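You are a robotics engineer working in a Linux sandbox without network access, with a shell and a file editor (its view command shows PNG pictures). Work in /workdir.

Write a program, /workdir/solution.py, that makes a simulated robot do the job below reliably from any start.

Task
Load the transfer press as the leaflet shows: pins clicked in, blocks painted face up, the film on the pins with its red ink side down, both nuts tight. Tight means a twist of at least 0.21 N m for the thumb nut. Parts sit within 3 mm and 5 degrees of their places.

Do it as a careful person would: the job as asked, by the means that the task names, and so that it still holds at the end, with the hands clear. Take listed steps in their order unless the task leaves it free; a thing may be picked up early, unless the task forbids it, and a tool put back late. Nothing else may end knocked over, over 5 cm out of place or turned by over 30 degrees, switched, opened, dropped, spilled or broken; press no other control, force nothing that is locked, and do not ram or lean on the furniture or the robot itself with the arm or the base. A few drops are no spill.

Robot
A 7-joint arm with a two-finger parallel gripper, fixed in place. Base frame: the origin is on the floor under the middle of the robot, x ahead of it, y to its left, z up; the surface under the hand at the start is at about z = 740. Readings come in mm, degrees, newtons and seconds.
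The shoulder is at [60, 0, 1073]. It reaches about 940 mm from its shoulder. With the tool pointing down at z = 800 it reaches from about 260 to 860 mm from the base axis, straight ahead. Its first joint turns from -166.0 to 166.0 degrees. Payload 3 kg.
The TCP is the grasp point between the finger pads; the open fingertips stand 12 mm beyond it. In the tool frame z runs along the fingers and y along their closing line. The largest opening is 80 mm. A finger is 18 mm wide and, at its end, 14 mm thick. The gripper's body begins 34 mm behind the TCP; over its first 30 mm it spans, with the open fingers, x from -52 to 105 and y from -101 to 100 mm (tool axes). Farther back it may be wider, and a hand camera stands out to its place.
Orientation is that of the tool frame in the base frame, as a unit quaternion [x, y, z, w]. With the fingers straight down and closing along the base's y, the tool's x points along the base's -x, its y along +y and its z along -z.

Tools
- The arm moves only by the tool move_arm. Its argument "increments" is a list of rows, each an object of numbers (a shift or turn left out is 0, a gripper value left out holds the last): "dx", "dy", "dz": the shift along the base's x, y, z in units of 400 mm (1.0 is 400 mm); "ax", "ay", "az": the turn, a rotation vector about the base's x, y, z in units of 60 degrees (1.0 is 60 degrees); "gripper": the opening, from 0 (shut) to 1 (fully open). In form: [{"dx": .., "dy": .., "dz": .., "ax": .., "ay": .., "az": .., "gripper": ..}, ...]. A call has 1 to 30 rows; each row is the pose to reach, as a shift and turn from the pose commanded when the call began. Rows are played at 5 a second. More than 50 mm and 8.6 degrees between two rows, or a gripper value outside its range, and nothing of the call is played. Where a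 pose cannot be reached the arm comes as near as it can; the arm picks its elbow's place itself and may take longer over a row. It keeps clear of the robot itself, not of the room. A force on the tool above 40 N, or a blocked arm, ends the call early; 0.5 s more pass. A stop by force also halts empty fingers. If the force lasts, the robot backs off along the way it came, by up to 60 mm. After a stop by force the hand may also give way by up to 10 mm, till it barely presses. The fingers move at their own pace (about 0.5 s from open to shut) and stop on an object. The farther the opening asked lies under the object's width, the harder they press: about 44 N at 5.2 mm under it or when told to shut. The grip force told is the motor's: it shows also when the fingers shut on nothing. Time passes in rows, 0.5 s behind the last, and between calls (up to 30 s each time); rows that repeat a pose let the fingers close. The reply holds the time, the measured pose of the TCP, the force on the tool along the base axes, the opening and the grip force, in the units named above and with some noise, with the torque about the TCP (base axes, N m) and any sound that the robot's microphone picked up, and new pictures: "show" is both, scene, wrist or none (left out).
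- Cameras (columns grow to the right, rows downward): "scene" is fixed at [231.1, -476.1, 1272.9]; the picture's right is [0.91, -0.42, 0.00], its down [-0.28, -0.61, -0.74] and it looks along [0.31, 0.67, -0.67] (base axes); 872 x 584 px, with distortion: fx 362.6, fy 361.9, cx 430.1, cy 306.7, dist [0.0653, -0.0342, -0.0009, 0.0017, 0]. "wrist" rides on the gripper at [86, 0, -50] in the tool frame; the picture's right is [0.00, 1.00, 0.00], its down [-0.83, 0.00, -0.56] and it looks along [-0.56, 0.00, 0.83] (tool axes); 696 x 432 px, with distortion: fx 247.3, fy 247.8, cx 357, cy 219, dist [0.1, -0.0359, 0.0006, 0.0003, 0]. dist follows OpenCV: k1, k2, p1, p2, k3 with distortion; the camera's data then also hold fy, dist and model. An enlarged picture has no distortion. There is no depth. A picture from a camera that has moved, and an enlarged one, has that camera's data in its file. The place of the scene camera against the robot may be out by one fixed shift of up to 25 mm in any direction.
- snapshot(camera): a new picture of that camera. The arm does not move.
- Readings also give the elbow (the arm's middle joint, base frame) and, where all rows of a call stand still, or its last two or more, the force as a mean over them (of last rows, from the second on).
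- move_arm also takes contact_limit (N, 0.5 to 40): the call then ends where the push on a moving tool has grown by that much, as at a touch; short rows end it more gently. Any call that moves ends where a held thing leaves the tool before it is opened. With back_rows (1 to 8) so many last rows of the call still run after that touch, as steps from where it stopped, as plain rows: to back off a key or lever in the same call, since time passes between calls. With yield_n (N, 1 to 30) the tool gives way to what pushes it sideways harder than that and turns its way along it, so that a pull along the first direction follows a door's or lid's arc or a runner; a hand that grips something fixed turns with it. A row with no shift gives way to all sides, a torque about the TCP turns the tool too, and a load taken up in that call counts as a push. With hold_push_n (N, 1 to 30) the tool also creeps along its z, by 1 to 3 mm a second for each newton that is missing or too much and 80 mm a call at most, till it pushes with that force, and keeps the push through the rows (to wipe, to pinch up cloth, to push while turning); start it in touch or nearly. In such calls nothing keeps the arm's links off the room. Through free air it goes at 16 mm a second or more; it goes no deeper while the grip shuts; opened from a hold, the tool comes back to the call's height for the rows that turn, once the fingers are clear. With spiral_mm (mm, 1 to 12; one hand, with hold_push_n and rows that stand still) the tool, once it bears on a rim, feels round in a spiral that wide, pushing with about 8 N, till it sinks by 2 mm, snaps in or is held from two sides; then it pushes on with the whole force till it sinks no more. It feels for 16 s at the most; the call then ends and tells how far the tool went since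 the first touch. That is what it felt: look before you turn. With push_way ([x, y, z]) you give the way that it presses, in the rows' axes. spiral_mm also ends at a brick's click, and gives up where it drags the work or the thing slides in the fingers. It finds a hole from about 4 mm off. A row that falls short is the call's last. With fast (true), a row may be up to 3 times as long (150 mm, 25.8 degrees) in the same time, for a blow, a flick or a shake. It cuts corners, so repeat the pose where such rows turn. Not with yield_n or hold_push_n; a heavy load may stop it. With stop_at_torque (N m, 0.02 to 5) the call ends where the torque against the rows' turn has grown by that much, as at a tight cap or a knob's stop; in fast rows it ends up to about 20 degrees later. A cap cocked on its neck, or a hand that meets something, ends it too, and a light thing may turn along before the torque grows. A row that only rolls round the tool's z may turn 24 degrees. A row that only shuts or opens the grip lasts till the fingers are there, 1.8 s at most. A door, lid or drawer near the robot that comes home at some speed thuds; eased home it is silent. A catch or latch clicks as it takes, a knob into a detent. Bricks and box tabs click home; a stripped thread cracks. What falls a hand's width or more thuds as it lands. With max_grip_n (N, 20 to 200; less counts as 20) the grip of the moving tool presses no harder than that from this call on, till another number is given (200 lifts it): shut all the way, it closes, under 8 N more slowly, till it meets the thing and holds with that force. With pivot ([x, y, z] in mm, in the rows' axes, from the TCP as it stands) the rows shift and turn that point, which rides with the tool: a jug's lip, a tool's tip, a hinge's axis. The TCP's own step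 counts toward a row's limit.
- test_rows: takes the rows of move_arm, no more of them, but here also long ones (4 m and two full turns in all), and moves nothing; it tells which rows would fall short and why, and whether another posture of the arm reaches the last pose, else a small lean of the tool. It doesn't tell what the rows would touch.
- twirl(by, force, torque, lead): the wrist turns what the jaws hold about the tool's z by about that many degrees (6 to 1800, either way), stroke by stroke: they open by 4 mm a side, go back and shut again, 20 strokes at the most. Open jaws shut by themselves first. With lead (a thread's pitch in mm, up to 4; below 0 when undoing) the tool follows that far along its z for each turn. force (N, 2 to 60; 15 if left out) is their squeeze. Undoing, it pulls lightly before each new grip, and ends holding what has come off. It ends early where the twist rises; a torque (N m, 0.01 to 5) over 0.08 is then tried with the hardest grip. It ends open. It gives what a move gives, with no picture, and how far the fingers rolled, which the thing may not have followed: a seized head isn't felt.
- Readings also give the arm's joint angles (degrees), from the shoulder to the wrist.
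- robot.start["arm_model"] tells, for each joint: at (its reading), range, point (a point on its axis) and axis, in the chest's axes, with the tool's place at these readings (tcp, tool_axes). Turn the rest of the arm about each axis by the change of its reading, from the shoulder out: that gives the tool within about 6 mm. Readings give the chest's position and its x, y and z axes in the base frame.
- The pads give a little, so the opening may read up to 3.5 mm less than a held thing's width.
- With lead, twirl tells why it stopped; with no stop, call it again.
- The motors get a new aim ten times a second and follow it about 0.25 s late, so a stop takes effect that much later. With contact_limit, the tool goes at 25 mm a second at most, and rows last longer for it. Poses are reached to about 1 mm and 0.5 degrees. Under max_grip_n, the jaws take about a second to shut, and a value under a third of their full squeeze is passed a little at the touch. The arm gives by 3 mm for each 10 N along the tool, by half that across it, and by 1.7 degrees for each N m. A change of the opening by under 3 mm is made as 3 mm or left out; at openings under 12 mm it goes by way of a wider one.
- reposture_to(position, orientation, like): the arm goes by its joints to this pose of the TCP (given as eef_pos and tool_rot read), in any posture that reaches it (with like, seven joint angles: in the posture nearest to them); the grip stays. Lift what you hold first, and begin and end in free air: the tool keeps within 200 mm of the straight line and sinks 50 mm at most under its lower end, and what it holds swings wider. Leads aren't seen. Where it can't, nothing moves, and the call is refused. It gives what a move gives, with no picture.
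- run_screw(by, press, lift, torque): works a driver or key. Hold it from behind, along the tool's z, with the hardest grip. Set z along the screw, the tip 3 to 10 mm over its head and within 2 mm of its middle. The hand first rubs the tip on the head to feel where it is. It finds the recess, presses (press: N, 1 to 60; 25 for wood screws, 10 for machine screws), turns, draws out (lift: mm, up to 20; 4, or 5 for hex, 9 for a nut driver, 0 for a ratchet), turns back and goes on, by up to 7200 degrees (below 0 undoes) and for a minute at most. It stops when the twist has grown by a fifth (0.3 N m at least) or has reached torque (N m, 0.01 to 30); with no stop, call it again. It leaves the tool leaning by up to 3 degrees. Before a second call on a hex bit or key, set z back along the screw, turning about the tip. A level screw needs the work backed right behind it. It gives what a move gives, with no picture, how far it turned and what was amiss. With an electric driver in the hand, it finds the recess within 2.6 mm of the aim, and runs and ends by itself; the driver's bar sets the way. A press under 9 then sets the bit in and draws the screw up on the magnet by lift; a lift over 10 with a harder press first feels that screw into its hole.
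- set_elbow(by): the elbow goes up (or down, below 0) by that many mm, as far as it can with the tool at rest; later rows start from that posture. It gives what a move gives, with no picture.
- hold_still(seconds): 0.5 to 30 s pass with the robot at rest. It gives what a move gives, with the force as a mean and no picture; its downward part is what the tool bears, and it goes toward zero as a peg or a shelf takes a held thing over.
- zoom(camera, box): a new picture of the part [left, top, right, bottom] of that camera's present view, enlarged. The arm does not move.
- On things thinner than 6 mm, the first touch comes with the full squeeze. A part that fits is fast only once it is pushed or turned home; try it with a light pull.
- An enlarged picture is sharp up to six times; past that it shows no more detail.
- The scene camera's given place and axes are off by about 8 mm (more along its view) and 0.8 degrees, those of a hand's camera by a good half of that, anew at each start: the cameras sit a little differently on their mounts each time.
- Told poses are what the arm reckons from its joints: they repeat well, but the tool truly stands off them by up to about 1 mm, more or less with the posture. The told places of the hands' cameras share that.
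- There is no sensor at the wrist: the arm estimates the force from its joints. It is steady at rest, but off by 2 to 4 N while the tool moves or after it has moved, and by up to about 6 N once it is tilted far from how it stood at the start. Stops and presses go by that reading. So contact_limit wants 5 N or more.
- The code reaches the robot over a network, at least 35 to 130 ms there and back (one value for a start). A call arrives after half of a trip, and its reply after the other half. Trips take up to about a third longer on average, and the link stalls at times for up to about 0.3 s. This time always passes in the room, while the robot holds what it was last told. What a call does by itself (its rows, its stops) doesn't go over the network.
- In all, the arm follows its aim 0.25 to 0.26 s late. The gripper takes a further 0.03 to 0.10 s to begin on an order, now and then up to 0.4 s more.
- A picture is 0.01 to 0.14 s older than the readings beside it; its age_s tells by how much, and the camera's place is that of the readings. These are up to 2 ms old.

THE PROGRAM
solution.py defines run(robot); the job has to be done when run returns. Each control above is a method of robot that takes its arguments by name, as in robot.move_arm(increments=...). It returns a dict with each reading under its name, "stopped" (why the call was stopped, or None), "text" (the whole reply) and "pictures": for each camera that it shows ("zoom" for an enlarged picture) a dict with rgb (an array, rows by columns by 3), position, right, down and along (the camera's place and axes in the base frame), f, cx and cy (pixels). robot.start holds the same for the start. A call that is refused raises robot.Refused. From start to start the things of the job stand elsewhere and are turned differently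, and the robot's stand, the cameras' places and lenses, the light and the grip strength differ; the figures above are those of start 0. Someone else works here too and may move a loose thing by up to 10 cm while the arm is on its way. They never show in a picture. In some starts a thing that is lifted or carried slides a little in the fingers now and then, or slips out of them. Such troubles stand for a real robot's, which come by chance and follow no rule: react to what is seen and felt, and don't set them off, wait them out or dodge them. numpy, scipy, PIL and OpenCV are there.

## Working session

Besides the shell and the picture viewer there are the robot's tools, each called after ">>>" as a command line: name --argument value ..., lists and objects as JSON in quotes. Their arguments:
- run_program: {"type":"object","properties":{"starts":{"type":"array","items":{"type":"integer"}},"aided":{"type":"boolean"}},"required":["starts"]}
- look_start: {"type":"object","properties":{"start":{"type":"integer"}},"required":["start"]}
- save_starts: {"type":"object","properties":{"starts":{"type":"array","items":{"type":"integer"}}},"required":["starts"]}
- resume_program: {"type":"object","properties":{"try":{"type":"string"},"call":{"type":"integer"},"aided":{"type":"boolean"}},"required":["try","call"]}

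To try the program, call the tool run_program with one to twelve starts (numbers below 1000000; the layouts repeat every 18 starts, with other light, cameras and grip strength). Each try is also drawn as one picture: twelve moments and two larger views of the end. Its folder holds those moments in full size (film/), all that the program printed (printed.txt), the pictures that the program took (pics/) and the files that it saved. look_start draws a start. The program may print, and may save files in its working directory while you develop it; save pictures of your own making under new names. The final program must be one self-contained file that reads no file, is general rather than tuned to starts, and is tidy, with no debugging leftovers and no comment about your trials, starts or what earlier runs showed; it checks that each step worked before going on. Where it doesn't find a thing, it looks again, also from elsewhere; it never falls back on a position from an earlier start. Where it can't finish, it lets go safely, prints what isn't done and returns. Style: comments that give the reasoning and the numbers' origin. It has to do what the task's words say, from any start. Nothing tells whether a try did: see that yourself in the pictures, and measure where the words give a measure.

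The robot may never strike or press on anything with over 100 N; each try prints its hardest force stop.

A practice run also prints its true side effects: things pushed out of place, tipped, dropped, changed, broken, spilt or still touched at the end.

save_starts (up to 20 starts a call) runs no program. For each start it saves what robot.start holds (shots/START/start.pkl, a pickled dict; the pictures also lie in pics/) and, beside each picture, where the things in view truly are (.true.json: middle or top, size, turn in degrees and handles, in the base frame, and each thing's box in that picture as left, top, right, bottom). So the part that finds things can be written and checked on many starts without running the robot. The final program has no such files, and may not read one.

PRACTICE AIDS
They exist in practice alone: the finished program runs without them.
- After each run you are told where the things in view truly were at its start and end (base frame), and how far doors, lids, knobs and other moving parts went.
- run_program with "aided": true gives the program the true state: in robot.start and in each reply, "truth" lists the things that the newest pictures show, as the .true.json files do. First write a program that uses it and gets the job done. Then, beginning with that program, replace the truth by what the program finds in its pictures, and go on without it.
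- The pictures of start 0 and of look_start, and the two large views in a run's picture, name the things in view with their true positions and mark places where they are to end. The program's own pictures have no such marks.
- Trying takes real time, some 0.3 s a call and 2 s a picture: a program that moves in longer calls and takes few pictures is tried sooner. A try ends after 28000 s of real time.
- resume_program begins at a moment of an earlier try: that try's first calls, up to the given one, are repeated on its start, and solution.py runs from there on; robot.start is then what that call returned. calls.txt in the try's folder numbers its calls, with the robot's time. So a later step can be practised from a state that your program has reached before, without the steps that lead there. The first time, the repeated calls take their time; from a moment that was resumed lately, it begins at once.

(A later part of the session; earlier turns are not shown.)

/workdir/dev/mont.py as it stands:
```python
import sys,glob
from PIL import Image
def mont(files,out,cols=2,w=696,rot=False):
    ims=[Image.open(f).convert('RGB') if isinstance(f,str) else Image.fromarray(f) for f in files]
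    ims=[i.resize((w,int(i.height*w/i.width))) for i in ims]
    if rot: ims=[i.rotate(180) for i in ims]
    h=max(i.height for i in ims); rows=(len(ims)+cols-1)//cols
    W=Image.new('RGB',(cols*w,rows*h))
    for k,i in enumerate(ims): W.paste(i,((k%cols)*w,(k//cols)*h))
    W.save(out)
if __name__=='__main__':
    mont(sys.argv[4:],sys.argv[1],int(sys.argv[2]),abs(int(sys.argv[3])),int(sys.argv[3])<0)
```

>>> run_program --starts '[103,104,105,106,107,108,109,110,111,112,113,114]'

```text
start 103: the program ran to its end; ended at 2046 s after 1317 calls; force stops 0; side effects: none; picture: runs/057_start103/film.png
truly, at the start (base frame, mm): white painting block middle [325.0, 504.0, 749.0], turned -28.0 degrees; yellow painting block middle [431.0, 508.0, 749.0], turned -125.0 degrees; blue painting block middle [250.0, 500.0, 749.0], turned 0.0 degrees; pressure collar middle [186.0, 518.0, 745.0], turned -99.0 degrees; pressure collar middle [87.0, 437.0, 745.0], turned 91.0 degrees; mounted film middle [61.0, 653.0, 823.0], turned 2.0 degrees; press platen middle [643.0, 632.0, 761.0], turned 82.0 degrees; register pin middle [53.0, 449.0, 747.0], turned 0.0 degrees; thumb nut middle [26.0, 741.0, 748.0], turned -111.0 degrees; register pin middle [-42.0, 493.0, 747.0], turned 79.0 degrees; thumb nut middle [198.0, 469.0, 748.0], turned 72.0 degrees; fittings board middle [70.0, 523.0, 748.0], turned 0.0 degrees; film holder middle [62.0, 650.0, 756.0], turned 2.0 degrees
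truly, at the end (base frame, mm): pressure collar middle [198.0, 623.0, 823.0], turned 179.0 degrees; pressure collar middle [436.0, 617.0, 823.0], turned -110.0 degrees; mounted film middle [318.0, 615.0, 799.0], turned -1.0 degrees; press platen middle [318.0, 621.0, 821.0], turned -1.0 degrees; register pin middle [269.0, 676.0, 788.0], turned -97.0 degrees; thumb nut middle [199.0, 623.0, 836.0], turned 63.0 degrees; register pin middle [369.0, 674.0, 788.0], turned -72.0 degrees; thumb nut middle [436.0, 617.0, 836.0], turned -37.0 degrees; transfer press middle [318.0, 631.0, 789.0], turned -1.0 degrees; leaflet middle [320.0, 802.0, 873.0], turned 0.0 degrees; film holder middle [62.0, 651.0, 756.0], turned 2.0 degrees
truly, parts that move: brown mailer left inner wall turns from 90 (shut) to 0 (open) degrees: -0 at the start, -0 to -0 on the way, -0 at the end; brown mailer left wall top turns from 90 (shut) to 0 (open) degrees: -0 at the start, -0 to -0 on the way, -0 at the end; brown mailer left outer wall turns from 90 (shut) to 0 (open) degrees: -0 at the start, -0 to -0 on the way, -0 at the end; brown mailer left back ear turns from 90 (shut) to 0 (open) degrees: 0 at the start, 0 to 0 on the way, 0 at the end; brown mailer left lid wing turns from 90 (shut) to 0 (open) degrees: 0 at the start, 0 to 0 on the way, 0 at the end; brown mailer left front ear turns from 90 (shut) to 0 (open) degrees: -0 at the start, -0 to -0 on the way, -0 at the end
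The press is loaded.
The first nut bore a twist of 0.42 N m, so it is tight.
The second nut bore a twist of 0.39 N m, so it is tight.

start 104: the program ran to its end; ended at 986 s after 617 calls; force stops 0; side effects: none; picture: runs/057_start104/film.png
truly, at the start (base frame, mm): white painting block middle [338.0, 600.0, 749.0], turned 6.0 degrees; yellow painting block middle [480.0, 604.0, 749.0], turned -161.0 degrees; blue painting block middle [217.0, 559.0, 749.0], turned -170.0 degrees; pressure collar middle [200.0, 640.0, 745.0], turned 145.0 degrees; pressure collar middle [130.0, 557.0, 745.0], turned -30.0 degrees; mounted film middle [48.0, 753.0, 823.0], turned 0.0 degrees; press platen middle [616.0, 682.0, 761.0], turned 77.0 degrees; register pin middle [-68.0, 666.0, 747.0], turned 101.0 degrees; thumb nut middle [299.0, 583.0, 748.0], turned -72.0 degrees; register pin middle [85.0, 535.0, 747.0], turned 135.0 degrees; thumb nut middle [39.0, 664.0, 764.0], turned -118.0 degrees; fittings board middle [67.0, 634.0, 748.0], turned -3.0 degrees
truly, at the end (base frame, mm): pressure collar middle [201.0, 723.0, 823.0], turned -84.0 degrees; pressure collar middle [439.0, 723.0, 823.0], turned 66.0 degrees; mounted film middle [321.0, 717.0, 799.0], turned 0.0 degrees; press platen middle [320.0, 723.0, 821.0], turned 0.0 degrees; register pin middle [270.0, 778.0, 788.0], turned -85.0 degrees; thumb nut middle [201.0, 723.0, 843.0], turned -176.0 degrees; register pin middle [370.0, 778.0, 789.0], turned -72.0 degrees; thumb nut middle [439.0, 723.0, 843.0], turned -68.0 degrees; transfer press middle [320.0, 734.0, 789.0], turned 0.0 degrees; leaflet middle [320.0, 902.0, 873.0], turned 0.0 degrees; fittings board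 middle [67.0, 634.0, 748.0], turned -3.0 degrees; film holder middle [48.0, 750.0, 756.0], turned 0.0 degrees
truly, parts that move: brown mailer left inner wall turns from 90 (shut) to 0 (open) degrees: -0 at the start, -0 to -0 on the way, -0 at the end; brown mailer left wall top turns from 90 (shut) to 0 (open) degrees: -0 at the start, -0 to -0 on the way, -0 at the end; brown mailer left outer wall turns from 90 (shut) to 0 (open) degrees: -0 at the start, -0 to -0 on the way, -0 at the end; brown mailer left front ear turns from 90 (shut) to 0 (open) degrees: -0 at the start, -0 to -0 on the way, -0 at the end; brown mailer left back ear turns from 90 (shut) to 0 (open) degrees: 0 at the start, 0 to 0 on the way, 0 at the end
Trouble with the second nut: the second nut does not sit in its place.
Trouble with the second nut: the second nut does not sit in its place.
Trouble with the second nut: the second nut does not sit in its place.
Stopped: the second nut does not sit in its place. Not done: load the second nut, run down the first nut, run down the second nut, tighten the first nut, tighten the second nut.

start 105: the program ran to its end; ended at 2046 s after 1292 calls; force stops 0; side effects: none; picture: runs/057_start105/film.png
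truly, at the start (base frame, mm): white painting block middle [589.0, 94.0, 749.0], turned 107.0 degrees; yellow painting block middle [712.0, 203.0, 749.0], turned -40.0 degrees; blue painting block middle [416.0, 259.0, 749.0], turned 127.0 degrees; pressure collar middle [513.0, 213.0, 745.0], turned 27.0 degrees; pressure collar middle [252.0, 420.0, 761.0], turned 97.0 degrees; mounted film middle [389.0, 534.0, 823.0], turned -45.0 degrees; press platen middle [809.0, 135.0, 761.0], turned 35.0 degrees; register pin middle [470.0, 313.0, 747.0], turned -45.0 degrees; thumb nut middle [211.0, 458.0, 764.0], turned -123.0 degrees; register pin middle [350.0, 300.0, 747.0], turned -108.0 degrees; thumb nut middle [466.0, 159.0, 748.0], turned 111.0 degrees; transfer press middle [569.0, 328.0, 789.0], turned -45.0 degrees
truly, at the end (base frame, mm): pressure collar middle [638.0, 234.0, 823.0], turned -61.0 degrees; mounted film middle [554.0, 316.0, 799.0], turned -46.0 degrees; press platen middle [556.0, 319.0, 821.0], turned -46.0 degrees; register pin middle [631.0, 322.0, 788.0], turned -141.0 degrees; thumb nut middle [474.0, 406.0, 835.0], turned -76.0 degrees; thumb nut middle [639.0, 234.0, 836.0], turned 2.0 degrees; transfer press middle [565.0, 328.0, 789.0], turned -46.0 degrees; leaflet middle [687.0, 447.0, 873.0], turned -45.0 degrees; brown mailer left inner wall middle [807.0, -4.0, 741.0], turned to -0.0 degrees (shut 90.0, open 0.0); brown mailer left back ear middle [915.0, -1.0, 741.0], turned to 0.0 degrees (shut 90.0, open 0.0)
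truly, parts that move: brown mailer left inner wall turns from 90 (shut) to 0 (open) degrees: -0 at the start, -0 to -0 on the way, -0 at the end; brown mailer left wall top turns from 90 (shut) to 0 (open) degrees: -0 at the start, -0 to -0 on the way, -0 at the end; brown mailer left outer wall turns from 90 (shut) to 0 (open) degrees: -0 at the start, -0 to -0 on the way, -0 at the end; brown mailer left back ear turns from 90 (shut) to 0 (open) degrees: 0 at the start, 0 to 0 on the way, 0 at the end; brown mailer left lid wing turns from 90 (shut) to 0 (open) degrees: 0 at the start, 0 to 0 on the way, 0 at the end; brown mailer left front ear turns from 90 (shut) to 0 (open) degrees: -0 at the start, -0 to -0 on the way, -0 at the end
Trouble with the second nut: the second nut is no longer where it was.
The press is loaded.
The first nut bore a twist of 0.48 N m, so it is tight.
The second nut bore a twist of 0.32 N m, so it is tight.

start 106: the program ran to its end; ended at 2179 s after 1369 calls; force stops 0; side effects: none; picture: runs/057_start106/film.png
truly, at the start (base frame, mm): white painting block middle [370.0, 350.0, 749.0], turned -59.0 degrees; yellow painting block middle [436.0, 256.0, 749.0], turned 165.0 degrees; blue painting block middle [287.0, 383.0, 749.0], turned -21.0 degrees; pressure collar middle [137.0, 586.0, 761.0], turned -167.0 degrees; pressure collar middle [107.0, 508.0, 745.0], turned 90.0 degrees; mounted film middle [252.0, 662.0, 823.0], turned -43.0 degrees; press platen middle [665.0, 266.0, 761.0], turned 29.0 degrees; register pin middle [61.0, 551.0, 747.0], turned 158.0 degrees; thumb nut middle [108.0, 677.0, 748.0], turned -44.0 degrees; register pin middle [240.0, 450.0, 747.0], turned 28.0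 degrees; thumb nut middle [218.0, 484.0, 752.0], turned -126.0 degrees; fittings board middle [172.0, 568.0, 748.0], turned -45.0 degrees
truly, at the end (base frame, mm): pressure collar middle [333.0, 544.0, 822.0], turned 34.0 degrees; pressure collar middle [498.0, 374.0, 823.0], turned -26.0 degrees; mounted film middle [412.0, 455.0, 799.0], turned -46.0 degrees; press platen middle [416.0, 459.0, 821.0], turned 134.0 degrees; thumb nut middle [499.0, 374.0, 836.0], turned 140.0 degrees; register pin middle [490.0, 462.0, 788.0], turned -122.0 degrees; thumb nut middle [333.0, 545.0, 835.0], turned 93.0 degrees; transfer press middle [424.0, 467.0, 789.0], turned -46.0 degrees; leaflet middle [546.0, 588.0, 873.0], turned -45.0 degrees; brown mailer left inner wall middle [665.0, 137.0, 741.0], turned to -0.0 degrees (shut 90.0, open 0.0); brown mailer left wall top middle [688.0, 115.0, 741.0], turned to -0.0 degrees (shut 90.0, open 0.0); brown mailer left outer wall middle [711.0, 92.0, 741.0], turned to -0.0 degrees (shut 90.0, open 0.0); brown mailer left back ear middle [774.0, 141.0, 741.0], turned to 0.0 degrees (shut 90.0, open 0.0)
truly, parts that move: brown mailer left inner wall turns from 90 (shut) to 0 (open) degrees: -0 at the start, -0 to -0 on the way, -0 at the end; brown mailer left wall top turns from 90 (shut) to 0 (open) degrees: -0 at the start, -0 to -0 on the way, -0 at the end; brown mailer left outer wall turns from 90 (shut) to 0 (open) degrees: -0 at the start, -0 to -0 on the way, -0 at the end; brown mailer left back ear turns from 90 (shut) to 0 (open) degrees: 0 at the start, 0 to 0 on the way, 0 at the end; brown mailer left lid wing turns from 90 (shut) to 0 (open) degrees: 0 at the start, 0 to 0 on the way, 0 at the end; brown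 mailer left front ear turns from 90 (shut) to 0 (open) degrees: -0 at the start, -0 to -0 on the way, -0 at the end
The press is loaded.
The first nut bore a twist of 0.33 N m, so it is tight.
The second nut bore a twist of 0.42 N m, so it is tight.

start 107: the program ran to its end; ended at 2299 s after 1343 calls; force stops 0; side effects: none; picture: runs/057_start107/film.png
truly, at the start (base frame, mm): white painting block middle [566.0, 3.0, 749.0], turned 153.0 degrees; yellow painting block middle [472.0, 82.0, 749.0], turned 70.0 degrees; blue painting block middle [371.0, 158.0, 749.0], turned -66.0 degrees; pressure collar middle [429.0, 158.0, 745.0], turned 88.0 degrees; pressure collar middle [330.0, 216.0, 745.0], turned -110.0 degrees; mounted film middle [357.0, 427.0, 823.0], turned -45.0 degrees; press platen middle [792.0, 76.0, 761.0], turned 52.0 degrees; register pin middle [407.0, 495.0, 747.0], turned 157.0 degrees; thumb nut middle [312.0, 291.0, 764.0], turned -97.0 degrees; register pin middle [354.0, 261.0, 747.0], turned 6.0 degrees; thumb nut middle [238.0, 419.0, 755.0], turned -138.0 degrees; transfer press middle [533.0, 222.0, 789.0], turned -45.0 degrees; fittings board middle [274.0, 326.0, 748.0], turned -48.0 degrees; leaflet middle [652.0, 341.0, 873.0], turned -45.0 degrees; film holder middle [355.0, 425.0, 756.0], turned -45.0 degrees
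truly, at the end (base frame, mm): pressure collar middle [438.0, 296.0, 822.0], turned 23.0 degrees; pressure collar middle [605.0, 127.0, 823.0], turned 27.0 degrees; mounted film middle [518.0, 208.0, 799.0], turned -45.0 degrees; press platen middle [521.0, 212.0, 821.0], turned -45.0 degrees; register pin middle [526.0, 286.0, 788.0], turned 66.0 degrees; thumb nut middle [438.0, 297.0, 835.0], turned -42.0 degrees; register pin middle [596.0, 215.0, 788.0], turned -136.0 degrees; thumb nut middle [606.0, 127.0, 836.0], turned -151.0 degrees; transfer press middle [530.0, 220.0, 789.0], turned -45.0 degrees; leaflet middle [652.0, 341.0, 873.0], turned -45.0 degrees; brown mailer left inner wall middle [772.0, -110.0, 741.0], turned to -0.0 degrees (shut 90.0, open 0.0); brown mailer left wall top middle [794.0, -133.0, 741.0], turned to -0.0 degrees (shut 90.0, open 0.0); brown mailer left outer wall middle [817.0, -156.0, 741.0], turned to -0.0 degrees (shut 90.0, open 0.0); brown mailer left back ear middle [880.0, -107.0, 741.0], turned to 0.0 degrees (shut 90.0, open 0.0)
truly, parts that move: brown mailer left inner wall turns from 90 (shut) to 0 (open) degrees: -0 at the start, -0 to -0 on the way, -0 at the end; brown mailer left wall top turns from 90 (shut) to 0 (open) degrees: -0 at the start, -0 to -0 on the way, -0 at the end; brown mailer left outer wall turns from 90 (shut) to 0 (open) degrees: -0 at the start, -0 to -0 on the way, -0 at the end; brown mailer left back ear turns from 90 (shut) to 0 (open) degrees: 0 at the start, 0 to 0 on the way, 0 at the end; brown mailer left lid wing turns from 90 (shut) to 0 (open) degrees: 0 at the start, 0 to 0 on the way, 0 at the end; brown mailer left front ear turns from 90 (shut) to 0 (open) degrees: -0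 at the start, -0 to -0 on the way, -0 at the end
Trouble with the first pin: a move ended early (stopped in row 1: the held thing left the tool; the commanded pose is now the measured one).
The press is loaded.
The first nut bore a twist of 0.36 N m, so it is tight.
The second nut bore a twist of 0.43 N m, so it is tight.

start 108: the program ran to its end; ended at 2176 s after 1370 calls; force stops 0; side effects: none; picture: runs/057_start108/film.png
truly, at the start (base frame, mm): white painting block middle [476.0, 147.0, 749.0], turned -49.0 degrees; yellow painting block middle [686.0, 73.0, 749.0], turned 126.0 degrees; blue painting block middle [560.0, 72.0, 749.0], turned -131.0 degrees; pressure collar middle [337.0, 309.0, 761.0], turned 133.0 degrees; pressure collar middle [221.0, 318.0, 745.0], turned -65.0 degrees; mounted film middle [384.0, 467.0, 823.0], turned -42.0 degrees; press platen middle [757.0, 2.0, 761.0], turned 50.0 degrees; register pin middle [251.0, 442.0, 747.0], turned -149.0 degrees; thumb nut middle [312.0, 248.0, 748.0], turned -166.0 degrees; register pin middle [198.0, 409.0, 747.0], turned -131.0 degrees; thumb nut middle [467.0, 207.0, 748.0], turned -62.0 degrees; film holder middle [383.0, 465.0, 756.0], turned -42.0 degrees; fittings board middle [314.0, 356.0, 748.0], turned -44.0 degrees; transfer press middle [569.0, 257.0, 789.0], turned -45.0 degrees; leaflet middle [687.0, 376.0, 873.0], turned -45.0 degrees
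truly, at the end (base frame, mm): pressure collar middle [638.0, 163.0, 823.0], turned -33.0 degrees; pressure collar middle [473.0, 334.0, 823.0], turned 59.0 degrees; mounted film middle [553.0, 245.0, 799.0], turned -47.0 degrees; press platen middle [555.0, 248.0, 821.0], turned -46.0 degrees; register pin middle [630.0, 250.0, 788.0], turned -138.0 degrees; thumb nut middle [638.0, 163.0, 836.0], turned 66.0 degrees; thumb nut middle [474.0, 334.0, 836.0], turned 102.0 degrees; transfer press middle [564.0, 256.0, 789.0], turned -46.0 degrees; leaflet middle [687.0, 376.0, 873.0], turned -45.0 degrees; brown mailer left inner wall middle [807.0, -75.0, 741.0], turned to -0.0 degrees (shut 90.0, open 0.0); brown mailer left wall top middle [829.0, -97.0, 741.0], turned to -0.0 degrees (shut 90.0, open 0.0); brown mailer left outer wall middle [852.0, -120.0, 741.0], turned to -0.0 degrees (shut 90.0, open 0.0); brown mailer left back ear middle [915.0, -71.0, 741.0], turned to 0.0 degrees (shut 90.0, open 0.0)
truly, parts that move: brown mailer left inner wall turns from 90 (shut) to 0 (open) degrees: -0 at the start, -0 to -0 on the way, -0 at the end; brown mailer left wall top turns from 90 (shut) to 0 (open) degrees: -0 at the start, -0 to -0 on the way, -0 at the end; brown mailer left outer wall turns from 90 (shut) to 0 (open) degrees: -0 at the start, -0 to -0 on the way, -0 at the end; brown mailer left back ear turns from 90 (shut) to 0 (open) degrees: 0 at the start, 0 to 0 on the way, 0 at the end; brown mailer left front ear turns from 90 (shut) to 0 (open) degrees: -0 at the start, -0 to -0 on the way, -0 at the end; brown mailer left lid wing turns from 90 (shut) to 0 (open) degrees: 0 at the start, 0 to 0 on the way, 0 at the end
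The press is loaded.
The first nut bore a twist of 0.42 N m, so it is tight.
The second nut bore a twist of 0.46 N m, so it is tight.

start 109: the program ran to its end; ended at 1944 s after 1304 calls; force stops 0; side effects: none; picture: runs/057_start109/film.png
truly, at the start (base frame, mm): white painting block middle [502.0, 427.0, 749.0], turned -14.0 degrees; yellow painting block middle [397.0, 460.0, 749.0], turned -5.0 degrees; blue painting block middle [222.0, 405.0, 749.0], turned -3.0 degrees; pressure collar middle [16.0, 463.0, 761.0], turned -140.0 degrees; pressure collar middle [62.0, 438.0, 761.0], turned 163.0 degrees; mounted film middle [48.0, 603.0, 823.0], turned 0.0 degrees; press platen middle [622.0, 665.0, 761.0], turned 74.0 degrees; register pin middle [-48.0, 418.0, 747.0], turned 15.0 degrees; thumb nut middle [172.0, 483.0, 748.0], turned -68.0 degrees; register pin middle [-63.0, 489.0, 747.0], turned -124.0 degrees; thumb nut middle [294.0, 426.0, 748.0], turned 154.0 degrees; fittings board middle [73.0, 478.0, 748.0], turned 0.0 degrees; film holder middle [48.0, 600.0, 756.0], turned 0.0 degrees
truly, at the end (base frame, mm): pressure collar middle [437.0, 564.0, 823.0], turned 39.0 degrees; pressure collar middle [199.0, 571.0, 822.0], turned 30.0 degrees; mounted film middle [318.0, 563.0, 799.0], turned -2.0 degrees; press platen middle [319.0, 568.0, 821.0], turned -2.0 degrees; register pin middle [370.0, 622.0, 788.0], turned -82.0 degrees; thumb nut middle [437.0, 565.0, 836.0], turned 102.0 degrees; register pin middle [270.0, 625.0, 788.0], turned -87.0 degrees; thumb nut middle [199.0, 571.0, 835.0], turned -98.0 degrees; transfer press middle [319.0, 579.0, 789.0], turned -2.0 degrees; leaflet middle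 [320.0, 752.0, 873.0], turned 0.0 degrees; brown mailer left inner wall middle [724.0, 517.0, 741.0], turned to -0.0 degrees (shut 90.0, open 0.0); brown mailer left wall top middle [755.0, 517.0, 741.0], turned to -0.0 degrees (shut 90.0, open 0.0); brown mailer left outer wall middle [788.0, 517.0, 741.0], turned to -0.0 degrees (shut 90.0, open 0.0); brown mailer left back ear middle [798.0, 596.0, 741.0], turned to 0.0 degrees (shut 90.0, open 0.0); fittings board middle [73.0, 478.0, 748.0], turned 0.0 degrees
truly, parts that move: brown mailer left inner wall turns from 90 (shut) to 0 (open) degrees: -0 at the start, -0 to -0 on the way, -0 at the end; brown mailer left wall top turns from 90 (shut) to 0 (open) degrees: -0 at the start, -0 to -0 on the way, -0 at the end; brown mailer left outer wall turns from 90 (shut) to 0 (open) degrees: -0 at the start, -0 to -0 on the way, -0 at the end; brown mailer left back ear turns from 90 (shut) to 0 (open) degrees: 0 at the start, 0 to 0 on the way, 0 at the end; brown mailer left front ear turns from 90 (shut) to 0 (open) degrees: -0 at the start, -0 to -0 on the way, -0 at the end; brown mailer left lid wing turns from 90 (shut) to 0 (open) degrees: 0 at the start, 0 to 0 on the way, 0 at the end
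Trouble with the second collar: the second collar is no longer where it was.
The press is loaded.
The first nut bore a twist of 0.42 N m, so it is tight.
The second nut bore a twist of 0.55 N m, so it is tight.

start 110: the program ran to its end; ended at 2167 s after 1427 calls; force stops 0; side effects: none; picture: runs/057_start110/film.png
truly, at the start (base frame, mm): white painting block middle [596.0, 115.0, 749.0], turned -43.0 degrees; yellow painting block middle [633.0, 17.0, 749.0], turned -133.0 degrees; blue painting block middle [529.0, 184.0, 749.0], turned -42.0 degrees; pressure collar middle [542.0, 98.0, 752.0], turned 109.0 degrees; pressure collar middle [370.0, 330.0, 761.0], turned -79.0 degrees; mounted film middle [499.0, 413.0, 823.0], turned -45.0 degrees; press platen middle [919.0, 62.0, 761.0], turned 42.0 degrees; register pin middle [513.0, 251.0, 747.0], turned 48.0 degrees; thumb nut middle [276.0, 373.0, 748.0], turned -129.0 degrees; register pin middle [455.0, 197.0, 747.0], turned 120.0 degrees; thumb nut middle [534.0, 496.0, 748.0], turned -122.0 degrees
truly, at the end (base frame, mm): pressure collar middle [746.0, 128.0, 823.0], turned -66.0 degrees; pressure collar middle [581.0, 300.0, 823.0], turned 145.0 degrees; mounted film middle [660.0, 211.0, 799.0], turned -46.0 degrees; press platen middle [663.0, 215.0, 821.0], turned -46.0 degrees; register pin middle [738.0, 216.0, 788.0], turned -140.0 degrees; thumb nut middle [581.0, 300.0, 836.0], turned 32.0 degrees; thumb nut middle [745.0, 128.0, 836.0], turned 74.0 degrees; transfer press middle [671.0, 222.0, 789.0], turned -46.0 degrees; leaflet middle [793.0, 341.0, 873.0], turned -45.0 degrees; brown mailer left inner wall middle [913.0, -110.0, 741.0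], turned to -0.0 degrees (shut 90.0, open 0.0); brown mailer left wall top middle [935.0, -132.0, 741.0], turned to -0.0 degrees (shut 90.0, open 0.0); brown mailer left outer wall middle [958.0, -155.0, 741.0], turned to -0.0 degrees (shut 90.0, open 0.0); brown mailer left back ear middle [1021.0, -107.0, 741.0], turned to 0.0 degrees (shut 90.0, open 0.0)
truly, parts that move: brown mailer left inner wall turns from 90 (shut) to 0 (open) degrees: -0 at the start, -0 to -0 on the way, -0 at the end; brown mailer left wall top turns from 90 (shut) to 0 (open) degrees: -0 at the start, -0 to -0 on the way, -0 at the end; brown mailer left outer wall turns from 90 (shut) to 0 (open) degrees: -0 at the start, -0 to -0 on the way, -0 at the end; brown mailer left back ear turns from 90 (shut) to 0 (open) degrees: 0 at the start, 0 to 0 on the way, 0 at the end; brown mailer left front ear turns from 90 (shut) to 0 (open) degrees: -0 at the start, -0 to -0 on the way, -0 at the end; brown mailer left lid wing turns from 90 (shut) to 0 (open) degrees: 0 at the start, 0 to 0 on the way, 0 at the end
Trouble with the blue block: a move ended early (stopped in row 1: the held thing left the tool; the commanded pose is now the measured one).
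The press is loaded.
The first nut bore a twist of 0.28 N m, so it is tight.
The second nut bore a twist of 0.29 N m, so it is tight.

start 111: the program ran to its end; ended at 2355 s after 1429 calls; force stops 0; side effects: none; picture: runs/057_start111/film.png
truly, at the start (base frame, mm): white painting block middle [547.0, 108.0, 749.0], turned -60.0 degrees; yellow painting block middle [630.0, -5.0, 749.0], turned 170.0 degrees; blue painting block middle [465.0, 187.0, 749.0], turned -55.0 degrees; pressure collar middle [381.0, 393.0, 745.0], turned 154.0 degrees; pressure collar middle [254.0, 418.0, 745.0], turned -35.0 degrees; mounted film middle [425.0, 428.0, 823.0], turned -45.0 degrees; press platen middle [874.0, 56.0, 761.0], turned 37.0 degrees; register pin middle [291.0, 274.0, 747.0], turned 111.0 degrees; thumb nut middle [385.0, 199.0, 748.0], turned 148.0 degrees; register pin middle [422.0, 257.0, 747.0], turned -156.0 degrees; thumb nut middle [495.0, 105.0, 752.0], turned -103.0 degrees; transfer press middle [604.0, 222.0, 789.0], turned -45.0 degrees; fittings board middle [349.0, 320.0, 748.0], turned -45.0 degrees; leaflet middle [722.0, 341.0, 873.0], turned -45.0 degrees; film holder middle [423.0, 426.0, 756.0], turned -45.0 degrees
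truly, at the end (base frame, mm): pressure collar middle [674.0, 127.0, 823.0], turned 27.0 degrees; pressure collar middle [509.0, 298.0, 823.0], turned -168.0 degrees; mounted film middle [587.0, 209.0, 799.0], turned -46.0 degrees; press platen middle [591.0, 212.0, 821.0], turned -46.0 degrees; register pin middle [666.0, 214.0, 788.0], turned -116.0 degrees; thumb nut middle [674.0, 127.0, 836.0], turned 28.0 degrees; register pin middle [597.0, 287.0, 788.0], turned -147.0 degrees; thumb nut middle [510.0, 298.0, 836.0], turned 125.0 degrees; transfer press middle [600.0, 220.0, 789.0], turned -46.0 degrees; leaflet middle [722.0, 341.0, 873.0], turned -45.0 degrees; brown mailer left inner wall middle [842.0, -110.0, 741.0], turned to -0.0 degrees (shut 90.0, open 0.0); brown mailer left wall top middle [865.0, -133.0, 741.0], turned to -0.0 degrees (shut 90.0, open 0.0); brown mailer left outer wall middle [887.0, -155.0, 741.0], turned to -0.0 degrees (shut 90.0, open 0.0); brown mailer left back ear middle [950.0, -107.0, 741.0], turned to 0.0 degrees (shut 90.0, open 0.0)
truly, parts that move: brown mailer left inner wall turns from 90 (shut) to 0 (open) degrees: -0 at the start, -0 to -0 on the way, -0 at the end; brown mailer left wall top turns from 90 (shut) to 0 (open) degrees: -0 at the start, -0 to -0 on the way, -0 at the end; brown mailer left outer wall turns from 90 (shut) to 0 (open) degrees: -0 at the start, -0 to -0 on the way, -0 at the end; brown mailer left back ear turns from 90 (shut) to 0 (open) degrees: 0 at the start, 0 to 0 on the way, 0 at the end; brown mailer left lid wing turns from 90 (shut) to 0 (open) degrees: 0 at the start, 0 to 0 on the way, 0 at the end; brown mailer left front ear turns from 90 (shut) to 0 (open) degrees: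 -0 at the start, -0 to -0 on the way, -0 at the end
The press is loaded.
The first nut bore a twist of 0.27 N m, so it is tight.
The second nut bore a twist of 0.33 N m, so it is tight.

start 112: the program ran to its end; ended at 2170 s after 1351 calls; force stops 0; side effects: none; picture: runs/057_start112/film.png
truly, at the start (base frame, mm): white painting block middle [613.0, 166.0, 749.0], turned -35.0 degrees; yellow painting block middle [678.0, 132.0, 749.0], turned -39.0 degrees; blue painting block middle [566.0, 212.0, 749.0], turned -45.0 degrees; pressure collar middle [492.0, 354.0, 761.0], turned -121.0 degrees; pressure collar middle [528.0, 274.0, 745.0], turned 4.0 degrees; mounted film middle [531.0, 463.0, 823.0], turned -45.0 degrees; press platen middle [921.0, 43.0, 761.0], turned 30.0 degrees; register pin middle [348.0, 427.0, 747.0], turned 163.0 degrees; thumb nut middle [410.0, 478.0, 748.0], turned 65.0 degrees; register pin middle [614.0, 565.0, 747.0], turned 168.0 degrees; thumb nut middle [494.0, 214.0, 748.0], turned -79.0 degrees; fittings board middle [455.0, 356.0, 748.0], turned -45.0 degrees; film holder middle [529.0, 461.0, 756.0], turned -45.0 degrees
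truly, at the end (base frame, mm): pressure collar middle [779.0, 161.0, 823.0], turned 83.0 degrees; pressure collar middle [615.0, 334.0, 822.0], turned 157.0 degrees; mounted film middle [694.0, 244.0, 799.0], turned -46.0 degrees; press platen middle [698.0, 247.0, 821.0], turned 133.0 degrees; register pin middle [703.0, 322.0, 788.0], turned -132.0 degrees; thumb nut middle [616.0, 334.0, 835.0], turned 158.0 degrees; register pin middle [772.0, 249.0, 788.0], turned -119.0 degrees; thumb nut middle [780.0, 161.0, 836.0], turned 164.0 degrees; transfer press middle [706.0, 255.0, 789.0], turned -47.0 degrees; leaflet middle [828.0, 376.0, 873.0], turned -45.0 degrees; brown mailer left inner wall middle [948.0, -75.0, 741.0], turned to -0.0 degrees (shut 90.0, open 0.0); brown mailer left wall top middle [971.0, -97.0, 741.0], turned to -0.0 degrees (shut 90.0, open 0.0); brown mailer left outer wall middle [994.0, -120.0, 741.0], turned to -0.0 degrees (shut 90.0, open 0.0); brown mailer left back ear middle [1057.0, -71.0, 741.0], turned to 0.0 degrees (shut 90.0, open 0.0)
truly, parts that move: brown mailer left inner wall turns from 90 (shut) to 0 (open) degrees: -0 at the start, -0 to -0 on the way, -0 at the end; brown mailer left wall top turns from 90 (shut) to 0 (open) degrees: -0 at the start, -0 to -0 on the way, -0 at the end; brown mailer left outer wall turns from 90 (shut) to 0 (open) degrees: -0 at the start, -0 to -0 on the way, -0 at the end; brown mailer left back ear turns from 90 (shut) to 0 (open) degrees: 0 at the start, 0 to 0 on the way, 0 at the end; brown mailer left front ear turns from 90 (shut) to 0 (open) degrees: -0 at the start, -0 to -0 on the way, -0 at the end; brown mailer left lid wing turns from 90 (shut) to 0 (open) degrees: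 0 at the start, 0 to 0 on the way, 0 at the end
The press is loaded.
The first nut bore a twist of 0.37 N m, so it is tight.
The second nut bore a twist of 0.25 N m, so it is tight.

start 113: the program ran to its end; ended at 2020 s after 1275 calls; force stops 0; side effects: none; picture: runs/057_start113/film.png
truly, at the start (base frame, mm): white painting block middle [547.0, 83.0, 749.0], turned -23.0 degrees; yellow painting block middle [612.0, -24.0, 749.0], turned -102.0 degrees; blue painting block middle [478.0, 150.0, 749.0], turned -57.0 degrees; pressure collar middle [380.0, 348.0, 761.0], turned 147.0 degrees; pressure collar middle [331.0, 385.0, 761.0], turned -91.0 degrees; mounted film middle [434.0, 417.0, 823.0], turned -45.0 degrees; press platen middle [825.0, 21.0, 761.0], turned -141.0 degrees; register pin middle [231.0, 370.0, 747.0], turned 72.0 degrees; thumb nut middle [596.0, 78.0, 748.0], turned 108.0 degrees; register pin middle [425.0, 220.0, 747.0], turned 53.0 degrees; thumb nut middle [266.0, 427.0, 748.0], turned 102.0 degrees; fittings board middle [363.0, 317.0, 748.0], turned -48.0 degrees; film holder middle [433.0, 415.0, 756.0], turned -45.0 degrees; transfer press middle [604.0, 222.0, 789.0], turned -45.0 degrees; leaflet middle [722.0, 341.0, 873.0], turned -45.0 degrees
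truly, at the end (base frame, mm): pressure collar middle [676.0, 127.0, 823.0], turned 10.0 degrees; pressure collar middle [510.0, 299.0, 823.0], turned 122.0 degrees; mounted film middle [591.0, 210.0, 799.0], turned -45.0 degrees; press platen middle [593.0, 213.0, 821.0], turned 134.0 degrees; register pin middle [598.0, 287.0, 788.0], turned -143.0 degrees; thumb nut middle [676.0, 128.0, 836.0], turned -37.0 degrees; register pin middle [668.0, 215.0, 788.0], turned -140.0 degrees; thumb nut middle [511.0, 299.0, 836.0], turned -71.0 degrees; transfer press middle [601.0, 221.0, 789.0], turned -46.0 degrees; leaflet middle [722.0, 341.0, 873.0], turned -45.0 degrees; brown mailer left inner wall middle [842.0, -110.0, 741.0], turned to -0.0 degrees (shut 90.0, open 0.0); brown mailer left wall top middle [865.0, -133.0, 741.0], turned to -0.0 degrees (shut 90.0, open 0.0); brown mailer left outer wall middle [887.0, -155.0, 741.0], turned to -0.0 degrees (shut 90.0, open 0.0); fittings board middle [363.0, 317.0, 748.0], turned -48.0 degrees; brown mailer left back ear middle [950.0, -107.0, 741.0], turned to 0.0 degrees (shut 90.0, open 0.0)
truly, parts that move: brown mailer left inner wall turns from 90 (shut) to 0 (open) degrees: -0 at the start, -0 to -0 on the way, -0 at the end; brown mailer left wall top turns from 90 (shut) to 0 (open) degrees: -0 at the start, -0 to -0 on the way, -0 at the end; brown mailer left outer wall turns from 90 (shut) to 0 (open) degrees: -0 at the start, -0 to -0 on the way, -0 at the end; brown mailer left back ear turns from 90 (shut) to 0 (open) degrees: 0 at the start, 0 to 0 on the way, 0 at the end; brown mailer left lid wing turns from 90 (shut) to 0 (open) degrees: 0 at the start, 0 to 0 on the way, 0 at the end; brown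 mailer left front ear turns from 90 (shut) to 0 (open) degrees: -0 at the start, -0 to -0 on the way, -0 at the end
Trouble with the white block: a move ended early (stopped in row 11: the held thing left the tool; the commanded pose is now the measured one).
Trouble with the platen: a move ended early (stopped in row 1: the held thing left the tool; the commanded pose is now the measured one).
The press is loaded.
The first nut bore a twist of 0.28 N m, so it is tight.
The second nut bore a twist of 0.31 N m, so it is tight.

start 114: the program ran to its end; ended at 2013 s after 1312 calls; force stops 0; side effects: none; picture: runs/057_start114/film.png
truly, at the start (base frame, mm): white painting block middle [604.0, 156.0, 749.0], turned -45.0 degrees; yellow painting block middle [707.0, 75.0, 749.0], turned 130.0 degrees; blue painting block middle [547.0, 217.0, 749.0], turned -48.0 degrees; pressure collar middle [334.0, 348.0, 745.0], turned 22.0 degrees; pressure collar middle [488.0, 385.0, 761.0], turned 90.0 degrees; mounted film middle [495.0, 498.0, 823.0], turned -45.0 degrees; press platen middle [871.0, 52.0, 761.0], turned 26.0 degrees; register pin middle [568.0, 588.0, 747.0], turned -116.0 degrees; thumb nut middle [387.0, 468.0, 764.0], turned 146.0 degrees; register pin middle [267.0, 415.0, 747.0], turned -32.0 degrees; thumb nut middle [561.0, 163.0, 752.0], turned -7.0 degrees; fittings board middle [421.0, 404.0, 748.0], turned -46.0 degrees; film holder middle [494.0, 496.0, 756.0], turned -45.0 degrees; transfer press middle [675.0, 293.0, 789.0], turned -45.0 degrees
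truly, at the end (base frame, mm): pressure collar middle [744.0, 196.0, 823.0], turned -125.0 degrees; pressure collar middle [579.0, 369.0, 823.0], turned -77.0 degrees; mounted film middle [658.0, 278.0, 799.0], turned -46.0 degrees; press platen middle [661.0, 282.0, 821.0], turned -46.0 degrees; register pin middle [736.0, 285.0, 788.0], turned -142.0 degrees; thumb nut middle [579.0, 369.0, 836.0], turned -31.0 degrees; register pin middle [667.0, 357.0, 788.0], turned -140.0 degrees; thumb nut middle [744.0, 197.0, 836.0], turned -106.0 degrees; transfer press middle [669.0, 290.0, 789.0], turned -46.0 degrees; leaflet middle [793.0, 411.0, 873.0], turned -45.0 degrees; brown mailer left inner wall middle [913.0, -40.0, 741.0], turned to -0.0 degrees (shut 90.0, open 0.0); brown mailer left wall top middle [935.0, -62.0, 741.0], turned to -0.0 degrees (shut 90.0, open 0.0); brown mailer left outer wall middle [958.0, -85.0, 741.0], turned to -0.0 degrees (shut 90.0, open 0.0); brown mailer left back ear middle [1021.0, -36.0, 741.0], turned to 0.0 degrees (shut 90.0, open 0.0)
truly, parts that move: brown mailer left inner wall turns from 90 (shut) to 0 (open) degrees: -0 at the start, -0 to -0 on the way, -0 at the end; brown mailer left wall top turns from 90 (shut) to 0 (open) degrees: -0 at the start, -0 to -0 on the way, -0 at the end; brown mailer left outer wall turns from 90 (shut) to 0 (open) degrees: -0 at the start, -0 to -0 on the way, -0 at the end; brown mailer left back ear turns from 90 (shut) to 0 (open) degrees: 0 at the start, 0 to 0 on the way, 0 at the end; brown mailer left lid wing turns from 90 (shut) to 0 (open) degrees: 0 at the start, 0 to 0 on the way, 0 at the end; brown mailer left front ear turns from 90 (shut) to 0 (open) degrees: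 -0 at the start, -0 to -0 on the way, -0 at the end
The press is loaded.
The first nut bore a twist of 0.24 N m, so it is tight.
The second nut bore a twist of 0.34 N m, so it is tight.
```

```bash
cd /workdir; ls runs/057_start104/pics | tail -24 | tr '\n' ' '; tail -42 runs/057_start104/calls.txt | cut -c1-110; python3 dev/mont.py /tmp/m.png 3 600 $(ls runs/057_start104/pics/*.png | tail -9)
```

```text
620_zoom.json 620_zoom.png 623_zoom.json 623_zoom.png 629_zoom.json 629_zoom.png 633_zoom.json 633_zoom.png 637_zoom.json 637_zoom.png 642_zoom.json 642_zoom.png 645_zoom.json 645_zoom.png 650_zoom.json 650_zoom.png 654_zoom.json 654_zoom.png 658_zoom.json 658_zoom.png 663_zoom.json 663_zoom.png 666_zoom.json 666_zoom.png 576 926.8 s move_arm
577 928.4 s move_arm
578 929.5 s hold_still
579 929.6 s zoom
580 932.9 s move_arm
581 933.7 s move_arm
582 934.8 s hold_still
583 934.9 s zoom
584 937.1 s move_arm
585 939.3 s move_arm
586 940.4 s hold_still
587 940.5 s zoom
588 945.3 s set_elbow
589 946.2 s move_arm
590 948.8 s move_arm
591 949.9 s hold_still
592 950.0 s zoom
593 952.4 s move_arm
594 953.5 s hold_still
595 953.6 s zoom
596 956.6 s move_arm
597 957.7 s move_arm
598 958.5 s move_arm
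599 959.6 s hold_still
600 959.8 s zoom
601 962.2 s move_arm
602 963.1 s move_arm
603 964.2 s hold_still
604 964.3 s zoom
605 966.5 s move_arm
606 969.1 s move_arm
607 970.2 s hold_still
608 970.3 s zoom
609 974.4 s move_arm
610 977.2 s move_arm
611 978.3 s hold_still
612 978.4 s zoom
613 980.8 s move_arm
614 981.9 s hold_still
615 982.0 s zoom
616 985.0 s move_arm
617 985.9 s move_arm
```

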